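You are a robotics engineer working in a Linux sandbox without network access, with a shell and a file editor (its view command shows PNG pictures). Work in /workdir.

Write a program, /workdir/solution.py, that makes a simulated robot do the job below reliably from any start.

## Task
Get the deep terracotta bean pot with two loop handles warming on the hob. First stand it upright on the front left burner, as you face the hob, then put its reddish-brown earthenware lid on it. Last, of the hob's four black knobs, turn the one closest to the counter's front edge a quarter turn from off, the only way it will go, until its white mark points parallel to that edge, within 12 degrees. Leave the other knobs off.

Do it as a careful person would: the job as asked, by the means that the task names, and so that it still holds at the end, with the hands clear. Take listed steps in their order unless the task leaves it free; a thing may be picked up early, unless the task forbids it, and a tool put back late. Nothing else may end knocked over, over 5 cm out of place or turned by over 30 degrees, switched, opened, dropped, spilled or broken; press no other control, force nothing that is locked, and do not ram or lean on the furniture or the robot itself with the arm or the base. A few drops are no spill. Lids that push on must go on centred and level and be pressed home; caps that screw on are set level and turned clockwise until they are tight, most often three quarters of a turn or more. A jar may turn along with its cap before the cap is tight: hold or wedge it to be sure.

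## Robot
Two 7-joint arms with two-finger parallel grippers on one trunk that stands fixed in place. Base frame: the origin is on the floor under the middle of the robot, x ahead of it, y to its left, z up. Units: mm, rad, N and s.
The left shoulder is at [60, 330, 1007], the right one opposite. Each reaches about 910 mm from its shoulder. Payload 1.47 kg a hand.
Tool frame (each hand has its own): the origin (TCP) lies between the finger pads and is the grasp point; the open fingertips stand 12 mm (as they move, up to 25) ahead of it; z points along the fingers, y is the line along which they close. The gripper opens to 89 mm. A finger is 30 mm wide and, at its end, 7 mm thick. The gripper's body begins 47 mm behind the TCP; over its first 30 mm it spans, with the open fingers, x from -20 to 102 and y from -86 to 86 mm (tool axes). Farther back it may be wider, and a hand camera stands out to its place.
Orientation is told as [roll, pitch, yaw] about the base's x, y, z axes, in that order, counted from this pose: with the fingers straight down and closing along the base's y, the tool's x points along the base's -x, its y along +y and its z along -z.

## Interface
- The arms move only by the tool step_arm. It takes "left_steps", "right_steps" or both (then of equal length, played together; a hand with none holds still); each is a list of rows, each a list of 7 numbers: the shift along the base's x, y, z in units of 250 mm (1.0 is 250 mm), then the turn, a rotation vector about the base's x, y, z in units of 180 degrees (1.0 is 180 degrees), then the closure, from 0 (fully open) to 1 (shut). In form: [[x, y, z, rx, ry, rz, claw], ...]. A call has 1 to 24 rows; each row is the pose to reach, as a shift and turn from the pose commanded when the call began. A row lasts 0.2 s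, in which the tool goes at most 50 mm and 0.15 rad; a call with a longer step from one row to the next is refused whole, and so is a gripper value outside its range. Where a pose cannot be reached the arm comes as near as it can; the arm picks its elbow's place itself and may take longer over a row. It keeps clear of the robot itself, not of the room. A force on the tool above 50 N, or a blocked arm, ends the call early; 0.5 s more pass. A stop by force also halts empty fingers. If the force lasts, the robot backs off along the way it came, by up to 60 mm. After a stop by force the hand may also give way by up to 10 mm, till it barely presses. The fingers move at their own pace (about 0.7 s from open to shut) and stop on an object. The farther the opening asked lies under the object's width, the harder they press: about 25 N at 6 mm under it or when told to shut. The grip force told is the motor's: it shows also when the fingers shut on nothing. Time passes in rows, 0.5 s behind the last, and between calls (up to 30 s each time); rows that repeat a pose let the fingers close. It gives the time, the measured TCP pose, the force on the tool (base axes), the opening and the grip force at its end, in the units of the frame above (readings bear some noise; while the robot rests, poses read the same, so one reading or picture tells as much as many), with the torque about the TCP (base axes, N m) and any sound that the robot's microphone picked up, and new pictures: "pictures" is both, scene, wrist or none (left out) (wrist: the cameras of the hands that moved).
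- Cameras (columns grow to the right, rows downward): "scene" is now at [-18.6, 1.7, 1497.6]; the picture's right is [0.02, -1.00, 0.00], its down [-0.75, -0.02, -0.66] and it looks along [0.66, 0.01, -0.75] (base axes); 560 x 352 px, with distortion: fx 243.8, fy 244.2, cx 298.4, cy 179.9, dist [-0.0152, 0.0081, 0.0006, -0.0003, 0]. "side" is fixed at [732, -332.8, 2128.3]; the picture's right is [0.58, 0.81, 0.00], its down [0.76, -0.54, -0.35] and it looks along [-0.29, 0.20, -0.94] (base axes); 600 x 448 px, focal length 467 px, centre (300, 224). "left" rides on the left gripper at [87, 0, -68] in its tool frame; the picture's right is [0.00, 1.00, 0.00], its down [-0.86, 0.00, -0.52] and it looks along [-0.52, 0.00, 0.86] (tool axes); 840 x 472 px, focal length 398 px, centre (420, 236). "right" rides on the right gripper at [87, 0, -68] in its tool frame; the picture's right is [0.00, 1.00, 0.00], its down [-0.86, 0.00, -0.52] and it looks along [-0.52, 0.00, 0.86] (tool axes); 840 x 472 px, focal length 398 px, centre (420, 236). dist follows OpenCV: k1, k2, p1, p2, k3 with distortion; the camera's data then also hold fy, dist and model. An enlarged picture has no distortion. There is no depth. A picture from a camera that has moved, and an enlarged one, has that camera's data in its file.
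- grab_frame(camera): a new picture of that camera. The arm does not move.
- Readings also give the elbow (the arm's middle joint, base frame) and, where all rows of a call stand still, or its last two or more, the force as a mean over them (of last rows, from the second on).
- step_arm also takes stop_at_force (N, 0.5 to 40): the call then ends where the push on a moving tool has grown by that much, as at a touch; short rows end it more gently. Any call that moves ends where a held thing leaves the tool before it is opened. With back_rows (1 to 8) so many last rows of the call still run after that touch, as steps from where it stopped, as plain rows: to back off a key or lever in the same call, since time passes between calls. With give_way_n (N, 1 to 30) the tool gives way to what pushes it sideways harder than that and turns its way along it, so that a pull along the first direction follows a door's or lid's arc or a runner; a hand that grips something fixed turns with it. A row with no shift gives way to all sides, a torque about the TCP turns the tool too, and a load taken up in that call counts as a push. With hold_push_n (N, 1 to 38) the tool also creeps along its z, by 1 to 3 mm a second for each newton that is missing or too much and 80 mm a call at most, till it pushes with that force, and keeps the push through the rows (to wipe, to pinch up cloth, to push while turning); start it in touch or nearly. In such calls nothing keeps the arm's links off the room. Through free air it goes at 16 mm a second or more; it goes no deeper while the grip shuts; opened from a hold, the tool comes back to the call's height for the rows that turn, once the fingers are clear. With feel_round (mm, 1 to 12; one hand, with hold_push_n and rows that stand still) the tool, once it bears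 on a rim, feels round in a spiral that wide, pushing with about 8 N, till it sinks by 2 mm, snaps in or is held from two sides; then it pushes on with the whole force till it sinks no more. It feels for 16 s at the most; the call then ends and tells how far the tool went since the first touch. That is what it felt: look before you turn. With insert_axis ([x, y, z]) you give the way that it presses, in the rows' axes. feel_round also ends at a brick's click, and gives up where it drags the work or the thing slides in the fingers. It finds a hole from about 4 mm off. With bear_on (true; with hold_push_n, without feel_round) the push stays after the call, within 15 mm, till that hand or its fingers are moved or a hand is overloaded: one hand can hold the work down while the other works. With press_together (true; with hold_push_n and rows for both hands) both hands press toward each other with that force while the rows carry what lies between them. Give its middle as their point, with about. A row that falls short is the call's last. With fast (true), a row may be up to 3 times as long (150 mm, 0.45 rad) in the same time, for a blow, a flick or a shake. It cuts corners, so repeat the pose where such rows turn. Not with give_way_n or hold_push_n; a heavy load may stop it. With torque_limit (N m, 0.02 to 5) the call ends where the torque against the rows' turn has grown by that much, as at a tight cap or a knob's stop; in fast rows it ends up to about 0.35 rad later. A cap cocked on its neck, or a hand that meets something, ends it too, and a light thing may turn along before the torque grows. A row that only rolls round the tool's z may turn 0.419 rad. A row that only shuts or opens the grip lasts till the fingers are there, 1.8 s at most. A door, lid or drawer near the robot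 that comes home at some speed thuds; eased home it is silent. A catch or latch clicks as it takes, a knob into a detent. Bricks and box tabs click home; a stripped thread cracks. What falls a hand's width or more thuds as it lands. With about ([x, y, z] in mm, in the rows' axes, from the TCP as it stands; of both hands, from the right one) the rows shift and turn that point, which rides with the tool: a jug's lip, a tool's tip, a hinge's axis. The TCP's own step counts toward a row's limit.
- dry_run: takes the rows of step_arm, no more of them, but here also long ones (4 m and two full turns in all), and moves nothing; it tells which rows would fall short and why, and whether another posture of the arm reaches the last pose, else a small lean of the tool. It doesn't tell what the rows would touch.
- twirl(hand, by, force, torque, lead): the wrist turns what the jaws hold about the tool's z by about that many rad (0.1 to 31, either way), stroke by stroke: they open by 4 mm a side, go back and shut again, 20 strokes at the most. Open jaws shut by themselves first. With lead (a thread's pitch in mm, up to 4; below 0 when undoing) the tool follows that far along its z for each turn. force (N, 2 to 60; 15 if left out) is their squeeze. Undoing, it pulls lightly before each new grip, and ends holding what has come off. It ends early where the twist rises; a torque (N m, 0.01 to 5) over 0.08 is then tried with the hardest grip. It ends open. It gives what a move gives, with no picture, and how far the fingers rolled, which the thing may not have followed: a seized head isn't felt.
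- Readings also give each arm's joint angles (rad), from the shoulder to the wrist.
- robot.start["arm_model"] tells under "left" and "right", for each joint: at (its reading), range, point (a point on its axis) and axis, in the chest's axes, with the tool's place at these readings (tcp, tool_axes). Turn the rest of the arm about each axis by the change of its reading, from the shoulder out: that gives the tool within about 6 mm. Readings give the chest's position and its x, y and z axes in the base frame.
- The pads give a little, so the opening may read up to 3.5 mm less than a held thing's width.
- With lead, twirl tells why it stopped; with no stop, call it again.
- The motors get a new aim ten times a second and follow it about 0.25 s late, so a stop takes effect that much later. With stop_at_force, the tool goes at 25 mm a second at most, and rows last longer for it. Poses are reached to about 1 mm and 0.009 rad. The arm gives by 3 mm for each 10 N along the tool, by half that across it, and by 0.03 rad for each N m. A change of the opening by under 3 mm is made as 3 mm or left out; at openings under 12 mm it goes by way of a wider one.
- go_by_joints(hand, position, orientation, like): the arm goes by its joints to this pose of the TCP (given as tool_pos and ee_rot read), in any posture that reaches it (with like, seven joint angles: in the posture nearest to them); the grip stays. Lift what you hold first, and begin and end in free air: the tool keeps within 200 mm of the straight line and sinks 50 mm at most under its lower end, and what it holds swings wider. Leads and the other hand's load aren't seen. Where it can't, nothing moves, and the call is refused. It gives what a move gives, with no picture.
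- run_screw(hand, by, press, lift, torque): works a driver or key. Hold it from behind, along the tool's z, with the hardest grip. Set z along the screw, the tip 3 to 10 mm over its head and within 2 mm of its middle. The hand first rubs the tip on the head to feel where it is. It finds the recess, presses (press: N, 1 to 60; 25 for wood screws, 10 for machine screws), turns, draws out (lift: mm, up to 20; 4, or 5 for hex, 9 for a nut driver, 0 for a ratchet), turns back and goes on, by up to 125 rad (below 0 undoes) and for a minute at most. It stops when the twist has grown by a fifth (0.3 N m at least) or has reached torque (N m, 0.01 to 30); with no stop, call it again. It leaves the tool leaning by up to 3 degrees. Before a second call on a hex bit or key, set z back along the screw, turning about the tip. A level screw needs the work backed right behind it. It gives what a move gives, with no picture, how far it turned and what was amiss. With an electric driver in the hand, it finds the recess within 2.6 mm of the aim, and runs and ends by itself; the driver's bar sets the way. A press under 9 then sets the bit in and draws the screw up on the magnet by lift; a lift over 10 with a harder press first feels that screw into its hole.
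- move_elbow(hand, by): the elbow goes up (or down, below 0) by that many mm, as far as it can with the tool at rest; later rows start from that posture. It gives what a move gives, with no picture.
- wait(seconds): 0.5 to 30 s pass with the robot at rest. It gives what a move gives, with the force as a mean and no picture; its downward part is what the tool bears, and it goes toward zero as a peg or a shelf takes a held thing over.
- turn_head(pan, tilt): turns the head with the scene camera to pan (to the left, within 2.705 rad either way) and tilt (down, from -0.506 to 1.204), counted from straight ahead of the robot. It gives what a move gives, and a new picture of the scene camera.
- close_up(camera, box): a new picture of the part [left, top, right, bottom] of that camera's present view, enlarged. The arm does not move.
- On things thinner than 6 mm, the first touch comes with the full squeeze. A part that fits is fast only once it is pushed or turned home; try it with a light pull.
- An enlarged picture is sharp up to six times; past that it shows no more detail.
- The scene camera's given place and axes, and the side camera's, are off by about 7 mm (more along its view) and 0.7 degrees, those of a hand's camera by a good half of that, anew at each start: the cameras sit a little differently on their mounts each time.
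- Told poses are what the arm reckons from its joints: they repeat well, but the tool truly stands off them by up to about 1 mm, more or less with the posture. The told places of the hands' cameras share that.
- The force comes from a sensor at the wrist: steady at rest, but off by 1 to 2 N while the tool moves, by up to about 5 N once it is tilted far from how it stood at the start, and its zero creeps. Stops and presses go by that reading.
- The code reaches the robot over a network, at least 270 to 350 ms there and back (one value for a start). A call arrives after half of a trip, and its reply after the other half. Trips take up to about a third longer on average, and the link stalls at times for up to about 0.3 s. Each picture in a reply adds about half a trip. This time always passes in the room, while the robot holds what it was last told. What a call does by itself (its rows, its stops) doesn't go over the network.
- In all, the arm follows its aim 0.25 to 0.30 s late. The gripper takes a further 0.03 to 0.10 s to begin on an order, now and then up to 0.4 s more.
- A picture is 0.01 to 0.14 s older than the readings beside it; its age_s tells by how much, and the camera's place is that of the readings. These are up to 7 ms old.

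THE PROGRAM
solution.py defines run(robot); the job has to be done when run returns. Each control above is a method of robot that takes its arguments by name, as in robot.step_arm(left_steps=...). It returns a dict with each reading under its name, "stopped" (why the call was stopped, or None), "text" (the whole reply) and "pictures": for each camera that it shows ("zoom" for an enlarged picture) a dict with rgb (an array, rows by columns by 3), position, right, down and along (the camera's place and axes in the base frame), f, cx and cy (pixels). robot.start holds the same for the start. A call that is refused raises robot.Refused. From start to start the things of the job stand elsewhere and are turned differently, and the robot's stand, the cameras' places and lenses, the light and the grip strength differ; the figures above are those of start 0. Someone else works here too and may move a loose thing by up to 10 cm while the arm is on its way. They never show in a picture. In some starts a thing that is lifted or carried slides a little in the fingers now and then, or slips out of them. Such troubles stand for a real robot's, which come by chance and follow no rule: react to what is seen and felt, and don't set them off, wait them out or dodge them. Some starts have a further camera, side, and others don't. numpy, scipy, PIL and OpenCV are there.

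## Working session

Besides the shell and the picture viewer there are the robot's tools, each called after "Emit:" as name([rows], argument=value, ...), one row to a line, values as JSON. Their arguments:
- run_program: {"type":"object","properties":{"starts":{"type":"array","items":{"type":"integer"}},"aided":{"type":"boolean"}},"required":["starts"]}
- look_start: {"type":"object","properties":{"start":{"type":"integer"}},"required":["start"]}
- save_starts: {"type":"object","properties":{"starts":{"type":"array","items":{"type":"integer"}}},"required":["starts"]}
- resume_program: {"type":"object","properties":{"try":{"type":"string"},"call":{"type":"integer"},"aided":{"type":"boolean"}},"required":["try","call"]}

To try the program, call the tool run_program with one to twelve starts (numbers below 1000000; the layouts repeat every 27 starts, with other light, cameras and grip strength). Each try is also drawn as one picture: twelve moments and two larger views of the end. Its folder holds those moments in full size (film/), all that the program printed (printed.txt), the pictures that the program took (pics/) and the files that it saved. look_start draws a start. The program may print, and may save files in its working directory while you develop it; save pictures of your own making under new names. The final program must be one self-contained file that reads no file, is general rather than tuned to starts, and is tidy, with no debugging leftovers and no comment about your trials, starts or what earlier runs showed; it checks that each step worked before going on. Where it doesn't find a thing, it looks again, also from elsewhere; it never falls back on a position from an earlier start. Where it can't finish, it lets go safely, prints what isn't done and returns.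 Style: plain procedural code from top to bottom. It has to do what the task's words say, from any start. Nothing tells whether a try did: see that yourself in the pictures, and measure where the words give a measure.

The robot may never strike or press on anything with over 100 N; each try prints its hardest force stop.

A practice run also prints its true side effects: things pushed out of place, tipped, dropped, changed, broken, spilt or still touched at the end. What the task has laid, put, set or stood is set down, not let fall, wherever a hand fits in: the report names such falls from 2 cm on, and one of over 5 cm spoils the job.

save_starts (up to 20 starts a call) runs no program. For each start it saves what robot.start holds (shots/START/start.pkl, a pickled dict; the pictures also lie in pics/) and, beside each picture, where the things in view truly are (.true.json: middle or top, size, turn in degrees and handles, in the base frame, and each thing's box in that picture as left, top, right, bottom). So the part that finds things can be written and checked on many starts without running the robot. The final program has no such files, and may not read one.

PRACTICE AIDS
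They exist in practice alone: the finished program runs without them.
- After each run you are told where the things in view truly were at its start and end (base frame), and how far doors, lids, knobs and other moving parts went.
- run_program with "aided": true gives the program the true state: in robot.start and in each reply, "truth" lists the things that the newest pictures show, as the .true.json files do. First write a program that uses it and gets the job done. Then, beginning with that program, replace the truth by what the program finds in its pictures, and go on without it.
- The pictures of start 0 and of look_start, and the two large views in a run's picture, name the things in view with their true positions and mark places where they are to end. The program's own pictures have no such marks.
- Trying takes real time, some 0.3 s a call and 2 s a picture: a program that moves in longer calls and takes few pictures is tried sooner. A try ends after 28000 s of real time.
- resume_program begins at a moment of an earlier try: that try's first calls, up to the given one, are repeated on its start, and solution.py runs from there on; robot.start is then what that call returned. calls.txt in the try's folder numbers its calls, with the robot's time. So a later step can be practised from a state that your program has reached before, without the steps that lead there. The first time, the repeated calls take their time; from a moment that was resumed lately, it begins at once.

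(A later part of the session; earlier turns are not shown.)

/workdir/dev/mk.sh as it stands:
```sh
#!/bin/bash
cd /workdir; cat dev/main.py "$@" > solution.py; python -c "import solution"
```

Emit:
run_program(starts=[9,12,21,23,25,26], aided=true)

```text
start 9: the program ran to its end; ended at 232 s after 115 calls; force stops 0; side effects: none; picture: runs/012_start9/film.png
truly, at the start (base frame, mm): bean pot middle [600.0, -157.0, 1038.0], turned -90.0 degrees; hob front left ring top [600.0, 75.0, 978.0], turned -90.0 degrees; lid middle [471.0, 290.0, 951.0], turned 166.0 degrees; hob front left knob middle [540.0, -340.0, 950.0], turned to 0.0 degrees (shut 0.0, open 160.0); curtain ring middle [382.0, 152.0, 870.0], slid to 0.0 (shut 0.0, open 562.0); curtain ring middle [382.0, 67.0, 870.0], slid to 0.0 (shut 0.0, open 481.0); curtain ring middle [382.0, 295.0, 870.0], slid to 0.0 (shut 0.0, open 642.0); curtain ring middle [382.0, -52.0, 870.0], slid to 0.0 (shut 0.0, open 401.0); curtain ring middle [382.0, -156.0, 870.0], slid to 0.0 (shut 0.0, open 321.0); curtain ring middle [382.0, -288.0, 870.0], slid to 0.0 (shut 0.0, open 241.0); curtain ring middle [382.0, 408.0, 870.0], slid to 0.0 (shut 0.0, open 722.0)
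truly, at the end (base frame, mm): bean pot middle [602.0, 75.0, 1038.0], turned -90.0 degrees; hob front left ring top [600.0, 75.0, 978.0], turned -90.0 degrees; lid middle [602.0, 77.0, 1119.0], turned 147.0 degrees; hob front left knob middle [540.0, -340.0, 950.0], turned to 90.6 degrees (shut 0.0, open 160.0); lid middle [855.0, -595.0, 1123.0], turned -95.0 degrees; salt cellar middle [800.0, 425.0, 995.0], turned -90.0 degrees
truly, parts that move: hob front left knob turns from 0 (shut) to 160 (open) degrees: 0 at the start, 0 to 90.6 on the way, 90.6 at the end; curtain ring slides from 0 (shut) to 562 (open) mm: 0 at the start, 0 to 0 on the way, 0 at the end; curtain ring slides from 0 (shut) to 481 (open) mm: 0 at the start, 0 to 0 on the way, 0 at the end; curtain ring slides from 0 (shut) to 642 (open) mm: 0 at the start, 0 to 0 on the way, 0 at the end; curtain ring slides from 0 (shut) to 401 (open) mm: 0 at the start, 0 to 0 on the way, 0 at the end; curtain ring slides from 0 (shut) to 321 (open) mm: 0 at the start, 0 to 0 on the way, 0 at the end; curtain ring slides from 0 (shut) to 241 (open) mm: 0 at the start, 0 to 0 on the way, 0 at the end; curtain ring slides from 0 (shut) to 722 (open) mm: 0 at the start, 0 to 0 on the way, 0 at the end
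stand_pot | ('lid', 1) | #37 stopped in row 8 (right hand): the force on t   | put_lid | FORCED PUT BACK | #61 stopped in row 11 (left hand): the force on t   | put_lid | #89 stopped in row 10 (left hand): the force on t   | turn_knob | mark -2.5 | #105  click  | mark -90.4 calls 115 real 1739s

start 12: the program ran to its end; ended at 286 s after 140 calls; force stops 0; side effects: none; picture: runs/012_start12/film.png
truly, at the start (base frame, mm): bean pot middle [700.0, -207.0, 1038.0], turned -90.0 degrees; hob front left ring top [700.0, 25.0, 978.0], turned -90.0 degrees; lid middle [606.0, 300.0, 951.0], turned 89.0 degrees; hob front left knob middle [640.0, -390.0, 950.0], turned to 0.0 degrees (shut 0.0, open 160.0); curtain ring middle [482.0, 17.0, 870.0], slid to 0.0 (shut 0.0, open 481.0); curtain ring middle [482.0, 102.0, 870.0], slid to 0.0 (shut 0.0, open 562.0); curtain ring middle [482.0, -102.0, 870.0], slid to 0.0 (shut 0.0, open 401.0); curtain ring middle [482.0, 245.0, 870.0], slid to 0.0 (shut 0.0, open 642.0)
truly, at the end (base frame, mm): bean pot middle [704.0, 20.0, 1038.0], turned -90.0 degrees; hob front left ring top [700.0, 25.0, 978.0], turned -90.0 degrees; lid middle [703.0, 20.0, 1119.0], turned 69.0 degrees; hob front left knob middle [640.0, -390.0, 950.0], turned to 89.7 degrees (shut 0.0, open 160.0); curtain ring middle [482.0, -429.0, 870.0], slid to 0.0 (shut 0.0, open 160.0)
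truly, parts that move: hob front left knob turns from 0 (shut) to 160 (open) degrees: 0 at the start, 0 to 92.8 on the way, 89.7 at the end; curtain ring slides from 0 (shut) to 481 (open) mm: 0 at the start, 0 to 0 on the way, 0 at the end; curtain ring slides from 0 (shut) to 562 (open) mm: 0 at the start, 0 to 0 on the way, 0 at the end; curtain ring slides from 0 (shut) to 401 (open) mm: 0 at the start, 0 to 0 on the way, 0 at the end; curtain ring slides from 0 (shut) to 642 (open) mm: 0 at the start, 0 to 0 on the way, 0 at the end; hob curtain slides from 0 (shut) to 802 (open) mm: 0 at the start, 0 to 0 on the way, 0 at the end; curtain ring slides from 0 (shut) to 722 (open) mm: 0 at the start, 0 to 0 on the way, 0 at the end; curtain ring slides from 0 (shut) to 80 (open) mm: 0 at the start, 0 to 0 on the way, 0 at the end
stand_pot | ('lid', 2) | #37 stopped in row 8 (right hand): the force on t   | put_lid | FORCED PUT BACK | #64 stopped in row 9 (left hand): the force on th   | #65 stopped in row 5 (left hand): the force on th   | put_lid | put_lid | #114 stopped in row 9 (left hand): the force on th   | turn_knob | mark 2.8 | #129  click  | mark -89.6 calls 140 real 2111s

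start 21: the program ran to its end; ended at 244 s after 119 calls; force stops 0; side effects: none; picture: runs/012_start21/film.png
truly, at the start (base frame, mm): bean pot middle [600.0, -207.0, 1038.0], turned -90.0 degrees; hob front left ring top [600.0, 25.0, 978.0], turned -90.0 degrees; lid middle [533.0, 361.0, 951.0], turned -75.0 degrees; hob front left knob middle [540.0, -390.0, 950.0], turned to 0.0 degrees (shut 0.0, open 160.0); curtain ring middle [382.0, -206.0, 870.0], slid to 0.0 (shut 0.0, open 321.0); curtain ring middle [382.0, -102.0, 870.0], slid to 0.0 (shut 0.0, open 401.0); curtain ring middle [382.0, 17.0, 870.0], slid to 0.0 (shut 0.0, open 481.0); curtain ring middle [382.0, 103.0, 870.0], slid to 0.0 (shut 0.0, open 562.0); curtain ring middle [382.0, -338.0, 870.0], slid to 0.0 (shut 0.0, open 241.0); curtain ring middle [382.0, 245.0, 870.0], slid to 0.0 (shut 0.0, open 642.0); curtain ring middle [382.0, -429.0, 870.0], slid to 0.0 (shut 0.0, open 160.0)
truly, at the end (base frame, mm): bean pot middle [605.0, 25.0, 1038.0], turned -90.0 degrees; hob front left ring top [600.0, 25.0, 978.0], turned -90.0 degrees; lid middle [604.0, 27.0, 1119.0], turned -108.0 degrees; hob front left knob middle [540.0, -390.0, 950.0], turned to 90.1 degrees (shut 0.0, open 160.0); lid middle [855.0, -651.0, 1123.0], turned -95.0 degrees; hob back left knob middle [660.0, -390.0, 950.0], turned to 0.0 degrees (shut 0.0, open 160.0); salt cellar middle [800.0, 375.0, 995.0], turned -90.0 degrees; lid middle [887.0, -565.0, 1123.0], turned -80.0 degrees
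truly, parts that move: hob front left knob turns from 0 (shut) to 160 (open) degrees: 0 at the start, 0 to 90.1 on the way, 90.1 at the end; curtain ring slides from 0 (shut) to 321 (open) mm: 0 at the start, 0 to 0 on the way, 0 at the end; curtain ring slides from 0 (shut) to 401 (open) mm: 0 at the start, 0 to 0 on the way, 0 at the end; curtain ring slides from 0 (shut) to 481 (open) mm: 0 at the start, 0 to 0 on the way, 0 at the end; curtain ring slides from 0 (shut) to 562 (open) mm: 0 at the start, 0 to 0 on the way, 0 at the end; curtain ring slides from 0 (shut) to 241 (open) mm: 0 at the start, 0 to 0 on the way, 0 at the end; curtain ring slides from 0 (shut) to 642 (open) mm: 0 at the start, 0 to 0 on the way, 0 at the end; curtain ring slides from 0 (shut) to 160 (open) mm: 0 at the start, 0 to 0 on the way, 0 at the end
stand_pot | ('pot', 1) | FORCED PUT BACK | #31 stopped in row 11 (right hand): the force on    | stand_pot | #63 stopped in row 8 (right hand): the force on t   | put_lid | #93 stopped in row 9 (left hand): the force on th   | turn_knob | mark 0.0 | #108  click  | mark -90.0 calls 119 real 1812s

start 23: the program ran to its end; ended at 187 s after 93 calls; force stops 0; side effects: none; picture: runs/012_start23/film.png
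truly, at the start (base frame, mm): bean pot middle [600.0, -257.0, 1038.0], turned -90.0 degrees; hob front left ring top [600.0, -25.0, 978.0], turned -90.0 degrees; lid middle [454.0, 187.0, 951.0], turned -177.0 degrees; hob front left knob middle [540.0, -440.0, 950.0], turned to 0.0 degrees (shut 0.0, open 160.0); curtain ring middle [382.0, 52.0, 870.0], slid to 0.0 (shut 0.0, open 562.0); curtain ring middle [382.0, -33.0, 870.0], slid to 0.0 (shut 0.0, open 481.0); curtain ring middle [382.0, 195.0, 870.0], slid to 0.0 (shut 0.0, open 642.0); curtain ring middle [382.0, -256.0, 870.0], slid to 0.0 (shut 0.0, open 321.0); curtain ring middle [382.0, -152.0, 870.0], slid to 0.0 (shut 0.0, open 401.0); curtain ring middle [382.0, 308.0, 870.0], slid to 0.0 (shut 0.0, open 722.0)
truly, at the end (base frame, mm): bean pot middle [605.0, -29.0, 1038.0], turned -90.0 degrees; hob front left ring top [600.0, -25.0, 978.0], turned -90.0 degrees; lid middle [604.0, -30.0, 1119.0], turned 170.0 degrees; hob front left knob middle [540.0, -440.0, 950.0], turned to 89.7 degrees (shut 0.0, open 160.0); lid middle [804.0, -650.0, 1123.0], turned -95.0 degrees; lid middle [836.0, -564.0, 1123.0], turned -80.0 degrees; curtain ring middle [382.0, -615.0, 870.0], slid to 0.0 (shut 0.0, open 80.0); hob curtain middle [382.0, 449.0, 870.0], slid to 0.0 (shut 0.0, open 802.0); hob back left knob middle [660.0, -440.0, 950.0], turned to 0.0 degrees (shut 0.0, open 160.0); oil bottle middle [804.0, -650.0, 1029.0], turned -95.0 degrees; curtain ring middle [382.0, -479.0, 870.0], slid to 0.0 (shut 0.0, open 160.0)
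truly, parts that move: hob front left knob turns from 0 (shut) to 160 (open) degrees: 0 at the start, 0 to 89.7 on the way, 89.7 at the end; curtain ring slides from 0 (shut) to 562 (open) mm: 0 at the start, 0 to 0 on the way, 0 at the end; curtain ring slides from 0 (shut) to 481 (open) mm: 0 at the start, 0 to 0 on the way, 0 at the end; curtain ring slides from 0 (shut) to 642 (open) mm: 0 at the start, 0 to 0 on the way, 0 at the end; curtain ring slides from 0 (shut) to 321 (open) mm: 0 at the start, 0 to 0 on the way, 0 at the end; curtain ring slides from 0 (shut) to 401 (open) mm: 0 at the start, 0 to 0 on the way, 0 at the end; curtain ring slides from 0 (shut) to 722 (open) mm: 0 at the start, 0 to 0 on the way, 0 at the end; hob curtain slides from 0 (shut) to 802 (open) mm: 0 at the start, 0 to 0 on the way, 0 at the end
stand_pot | ('none', 0) | #37 stopped in row 8 (left hand): the force on th   | put_lid | #67 stopped in row 10 (left hand): the force on t   | turn_knob | mark -0.4 | #82  click  | mark -89.6 calls 93 real 1420s

start 25: the program ran to its end; ended at 201 s after 93 calls; force stops 0; side effects: none; picture: runs/012_start25/film.png
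truly, at the start (base frame, mm): bean pot middle [650.0, -207.0, 1038.0], turned -90.0 degrees; hob front left ring top [650.0, 25.0, 978.0], turned -90.0 degrees; lid middle [605.0, 314.0, 951.0], turned 131.0 degrees; hob front left knob middle [590.0, -390.0, 950.0], turned to 0.0 degrees (shut 0.0, open 160.0); curtain ring middle [432.0, 17.0, 870.0], slid to 0.0 (shut 0.0, open 481.0); curtain ring middle [432.0, 102.0, 870.0], slid to 0.0 (shut 0.0, open 562.0); curtain ring middle [432.0, -102.0, 870.0], slid to 0.0 (shut 0.0, open 401.0); curtain ring middle [432.0, 245.0, 870.0], slid to 0.0 (shut 0.0, open 642.0)
truly, at the end (base frame, mm): bean pot middle [653.0, 24.0, 1038.0], turned -90.0 degrees; hob front left ring top [650.0, 25.0, 978.0], turned -90.0 degrees; lid middle [652.0, 24.0, 1119.0], turned 106.0 degrees; hob front left knob middle [590.0, -390.0, 950.0], turned to 90.6 degrees (shut 0.0, open 160.0); lid middle [855.0, -600.0, 1123.0], turned -95.0 degrees
truly, parts that move: hob front left knob turns from 0 (shut) to 160 (open) degrees: 0 at the start, 0 to 90.6 on the way, 90.6 at the end; curtain ring slides from 0 (shut) to 481 (open) mm: 0 at the start, 0 to 0 on the way, 0 at the end; curtain ring slides from 0 (shut) to 562 (open) mm: 0 at the start, 0 to 0 on the way, 0 at the end; curtain ring slides from 0 (shut) to 401 (open) mm: 0 at the start, 0 to 0 on the way, 0 at the end; curtain ring slides from 0 (shut) to 642 (open) mm: 0 at the start, 0 to 0 on the way, 0 at the end; hob curtain slides from 0 (shut) to 802 (open) mm: 0 at the start, 0 to 0 on the way, 0 at the end; curtain ring slides from 0 (shut) to 722 (open) mm: 0 at the start, 0 to 0 on the way, 0 at the end; curtain ring slides from 0 (shut) to 160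 (open) mm: 0 at the start, 0 to 0 on the way, 0 at the end
stand_pot | ('none', 0) | #37 stopped in row 8 (left hand): the force on th   | put_lid | #67 stopped in row 9 (left hand): the force on th   | turn_knob | mark 0.3 | #82  click  | mark -91.1 calls 93 real 1498s

start 26: the program ran to its end; ended at 190 s after 93 calls; force stops 0; side effects: none; picture: runs/012_start26/film.png
truly, at the start (base frame, mm): bean pot middle [650.0, -257.0, 1038.0], turned -90.0 degrees; hob front left ring top [650.0, -25.0, 978.0], turned -90.0 degrees; lid middle [519.0, 311.0, 951.0], turned 44.0 degrees; hob front left knob middle [590.0, -440.0, 950.0], turned to 0.0 degrees (shut 0.0, open 160.0); curtain ring middle [432.0, 53.0, 870.0], slid to 0.0 (shut 0.0, open 562.0); curtain ring middle [432.0, -33.0, 870.0], slid to 0.0 (shut 0.0, open 481.0); curtain ring middle [432.0, 195.0, 870.0], slid to 0.0 (shut 0.0, open 642.0); curtain ring middle [432.0, -152.0, 870.0], slid to 0.0 (shut 0.0, open 401.0); curtain ring middle [432.0, 308.0, 870.0], slid to 0.0 (shut 0.0, open 722.0)
truly, at the end (base frame, mm): bean pot middle [649.0, -27.0, 1038.0], turned -90.0 degrees; hob front left ring top [650.0, -25.0, 978.0], turned -90.0 degrees; lid middle [648.0, -26.0, 1119.0], turned 15.0 degrees; hob front left knob middle [590.0, -440.0, 950.0], turned to 89.3 degrees (shut 0.0, open 160.0); hob back left knob middle [710.0, -440.0, 950.0], turned to 0.0 degrees (shut 0.0, open 160.0)
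truly, parts that move: hob front left knob turns from 0 (shut) to 160 (open) degrees: 0 at the start, 0 to 89.3 on the way, 89.3 at the end; curtain ring slides from 0 (shut) to 562 (open) mm: 0 at the start, 0 to 0 on the way, 0 at the end; curtain ring slides from 0 (shut) to 481 (open) mm: 0 at the start, 0 to 0 on the way, 0 at the end; curtain ring slides from 0 (shut) to 642 (open) mm: 0 at the start, 0 to 0 on the way, 0 at the end; curtain ring slides from 0 (shut) to 401 (open) mm: 0 at the start, 0 to 0 on the way, 0 at the end; curtain ring slides from 0 (shut) to 722 (open) mm: 0 at the start, 0 to 0 on the way, 0 at the end; hob curtain slides from 0 (shut) to 802 (open) mm: 0 at the start, 0 to 0 on the way, 0 at the end; curtain ring slides from 0 (shut) to 80 (open) mm: 0 at the start, 0 to 0 on the way, 0 at the end
stand_pot | ('none', 0) | #37 stopped in row 8 (left hand): the force on th   | put_lid | #67 stopped in row 10 (left hand): the force on t   | turn_knob | mark -0.7 | #82  click  | mark -90.0 calls 93 real 1432s
```

```bash
cd /workdir && awk '/== put_lid/{f=1} /== turn_knob/{f=0} f' runs/012_start12/log.txt | sed 's/bean pot \[[^]]*\] y[^ ]* t[0-9]*//' | cut -c1-150 | sed -n 11,26p; grep -h "knob \[" runs/012_start*/log.txt; dev/mk.sh && diff solution.py dev/main.py && echo clean && sed -n '50,100p' solution.py
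```

```text
58 t=123 step_arm  l [603.2, 300.5, 974.8] F[-0.7, -0.2, 0.5] w31.5   
59 t=124 step_arm  l [603.5, 300.9, 989.9] F[-0.4, -0.1, -2.4] w31.5   
60 t=124 grab_frame left  lid [606.0, 301.0, 966.0] y89.0 t0   
    fit lid [607.8 300.6 945.2] yaw -3.2 sup 1.00 moved 0.6 err [ 1.8 -0.4  0.2]
61 t=128 step_arm  l [595.5, 321.7, 1174.5] F[-0.5, 0.5, -2.0] w31.5   
62 t=128 grab_frame left  lid [599.0, 322.0, 1151.0] y89.0 t0   
    fit lid [ 599.7  322.  1129. ] yaw -3.2 sup 0.99 moved 0.9 err [ 0.7 -0.  -1. ]
63 t=131 step_arm  l [602.5, 300.1, 991.0] F[-0.6, 0.5, -1.9] w31.5   
64 t=134 step_arm  l [602.9, 299.7, 979.0] F[-0.2, -0.2, -1.0] w31.5 stopped in row 9 (left hand): the force on the tool changed by as much as was ask
65 t=136 step_arm  l [603.0, 299.4, 978.0] F[0.4, -0.5, 0.8] w31.5 stopped in row 5 (left hand): the force on the tool changed by as much as was asked
66 t=137 step_arm  l [602.8, 299.4, 977.5] F[-0.5, 0.5, -0.1] w53.6   
67 t=139 step_arm  l [529.6, 304.5, 1072.8] F[-0.3, 0.1, -0.1] w53.6   
68 t=141 step_arm  l [529.2, 304.9, 1214.9] F[-0.4, 0.3, 0.0] w88.5   
69 t=143 go_by_joints  l [470.2, 470.1, 1270.7] F[-0.5, 0.1, 0.4] w88.5 q[-0.344, -0.609, -0.035, 2.066, 0.161, 0.916, -0.257]   
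70 t=144 turn_head   lid [605.0, 300.0, 951.0] y91.0 t0   
    fit pot [686.9  18.  984.9] yaw 0.1 sup 0.98 moved 4.7 err [-17.1  -2.    6.9]
    knob [ 639.9 -389.   965.6] 0.95
    knob [ 639.9 -389.2  965.6] 0.97
    knob [ 540.4 -390.6  964.6] 0.97
    knob [ 540.6 -390.3  964.6] 0.98
    knob [ 540.3 -440.1  965.3] 0.97
    knob [ 540.1 -440.3  965.3] 0.97
    knob [ 591.4 -391.4  964.8] 0.95
    knob [ 591.8 -391.3  964.8] 0.92
    knob [ 589.3 -440.5  962.4] 0.95
    knob [ 589.4 -440.2  962.4] 0.97
    knob [ 540.3 -340.8  962.2] 0.95
    knob [ 540.4 -340.8  962.2] 0.97
clean
    return turned("ZYX", [heading, -lean, 180])


def grid(*axes):
    return np.stack(np.meshgrid(*axes), axis=-1).reshape(-1, len(axes)).astype(float)


def lathe(*rings):
    """Corners of a round solid given by (radius, height) pairs."""
    angle, index = grid(np.radians(np.arange(0, 360, 7.5)), range(len(rings))).T
    radius, height = np.array(rings)[index.astype(int)].T
    return np.column_stack([radius * np.cos(angle), radius * np.sin(angle), height])


def wire(radius, *bends):
    """Corners of the straight pieces of a bent rod."""
    ball = radius * unit(np.delete(grid((-1, 0, 1), (-1, 0, 1), (-1, 0, 1)), 13, axis=0))
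    return [np.vstack([ball + start, ball + end]) for start, end in zip(bends, bends[1:])]


# ---------------------------------------------------------------- the things and the robot

POT_HEIGHT = 120
HANDLE = [(-21.5, 84, 98), (-21.5, 102, 102), (-15, 108, 103.3), (15, 108, 103.3), (21.5, 102, 102), (21.5, 84, 98)]
GRATE_SIDE = wire(4.8, (102, -85, -30), (102, 85, -30)) + [grid((50, 106), (-2, 2), (-12, 0))]
GRATE = [placed(turned("z", angle), part) for angle in (0, 90, 180, 270) for part in GRATE_SIDE]
FRONT_KNOB = shifted(-60, -415, -14)

# A model is a list of convex parts that stand out from their background in one layer of a picture.
# The hob's origin is the top of its front left burner, a knob's the middle of its top, and the pot's and
# the lid's the middle of the foot. "hover" is how high over it a hand looks from, "width" how thick it is
# where it is gripped, "opening" how wide the fingers come, and "pace" how far it is carried in a row.
KNOB = {"layer": "dark", "solid": True, "width": 35, "opening": 66, "parts": [lathe((15.5, -26), (15.5, 0))]}
HOB = {"name": "hob", "layer": "dark", "solid": False, "hover": 230, "yaws": range(-9, 10),
       "parts": [grid((-132, 372), (-456, 116), (-48, -40))]
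       + [part + burner for burner in grid((0, 249), (0, -234), 0) for part in GRATE]
       + [placed(shifted(120 * n) @ FRONT_KNOB, lathe((15.5, -32), (15.5, 0))) for n in range(4)]}
POT = {"name": "pot", "layer": "red", "solid": True, "hover": 240, "yaws": range(-90, 90, 4),
       "width": 10, "opening": 40, "pace": 15,
       "parts": [lathe((60, 0), (65, 6), (84.7, 60), (84.7, 114)), lathe((85, 114), (87.5, 117), (85, 121))]
       + wire(4.6, *HANDLE) + wire(4.6, *np.multiply(HANDLE, (1, -1, 1)))}
LID = {"name": "lid", "layer": "red", "solid": True, "hover": 240, "yaws": [0],
       "width": 31, "opening": 54, "pace": 25,
       "parts": [lathe((87, 0), (87, 3), (10, 16))]}
LID_KNOB = {"layer": "smooth", "solid": True, "parts": [lathe((12.5, 42))]}
FINGERS = {"layer": "dark", "solid": True,
           "parts": [grid((-15, 15), (side * 44.3, side * 51.5), (-15, 12)) for side in (-1, 1)]}

# Which of x, y, z, roll, pitch and yaw a fit may change.
LEVEL, SHIFT, UPRIGHT = np.array([[1, 1, 0, 0, 0, 0], [1, 1, 1, 0, 0, 0], [1, 1, 1, 0, 0, 1]])
```

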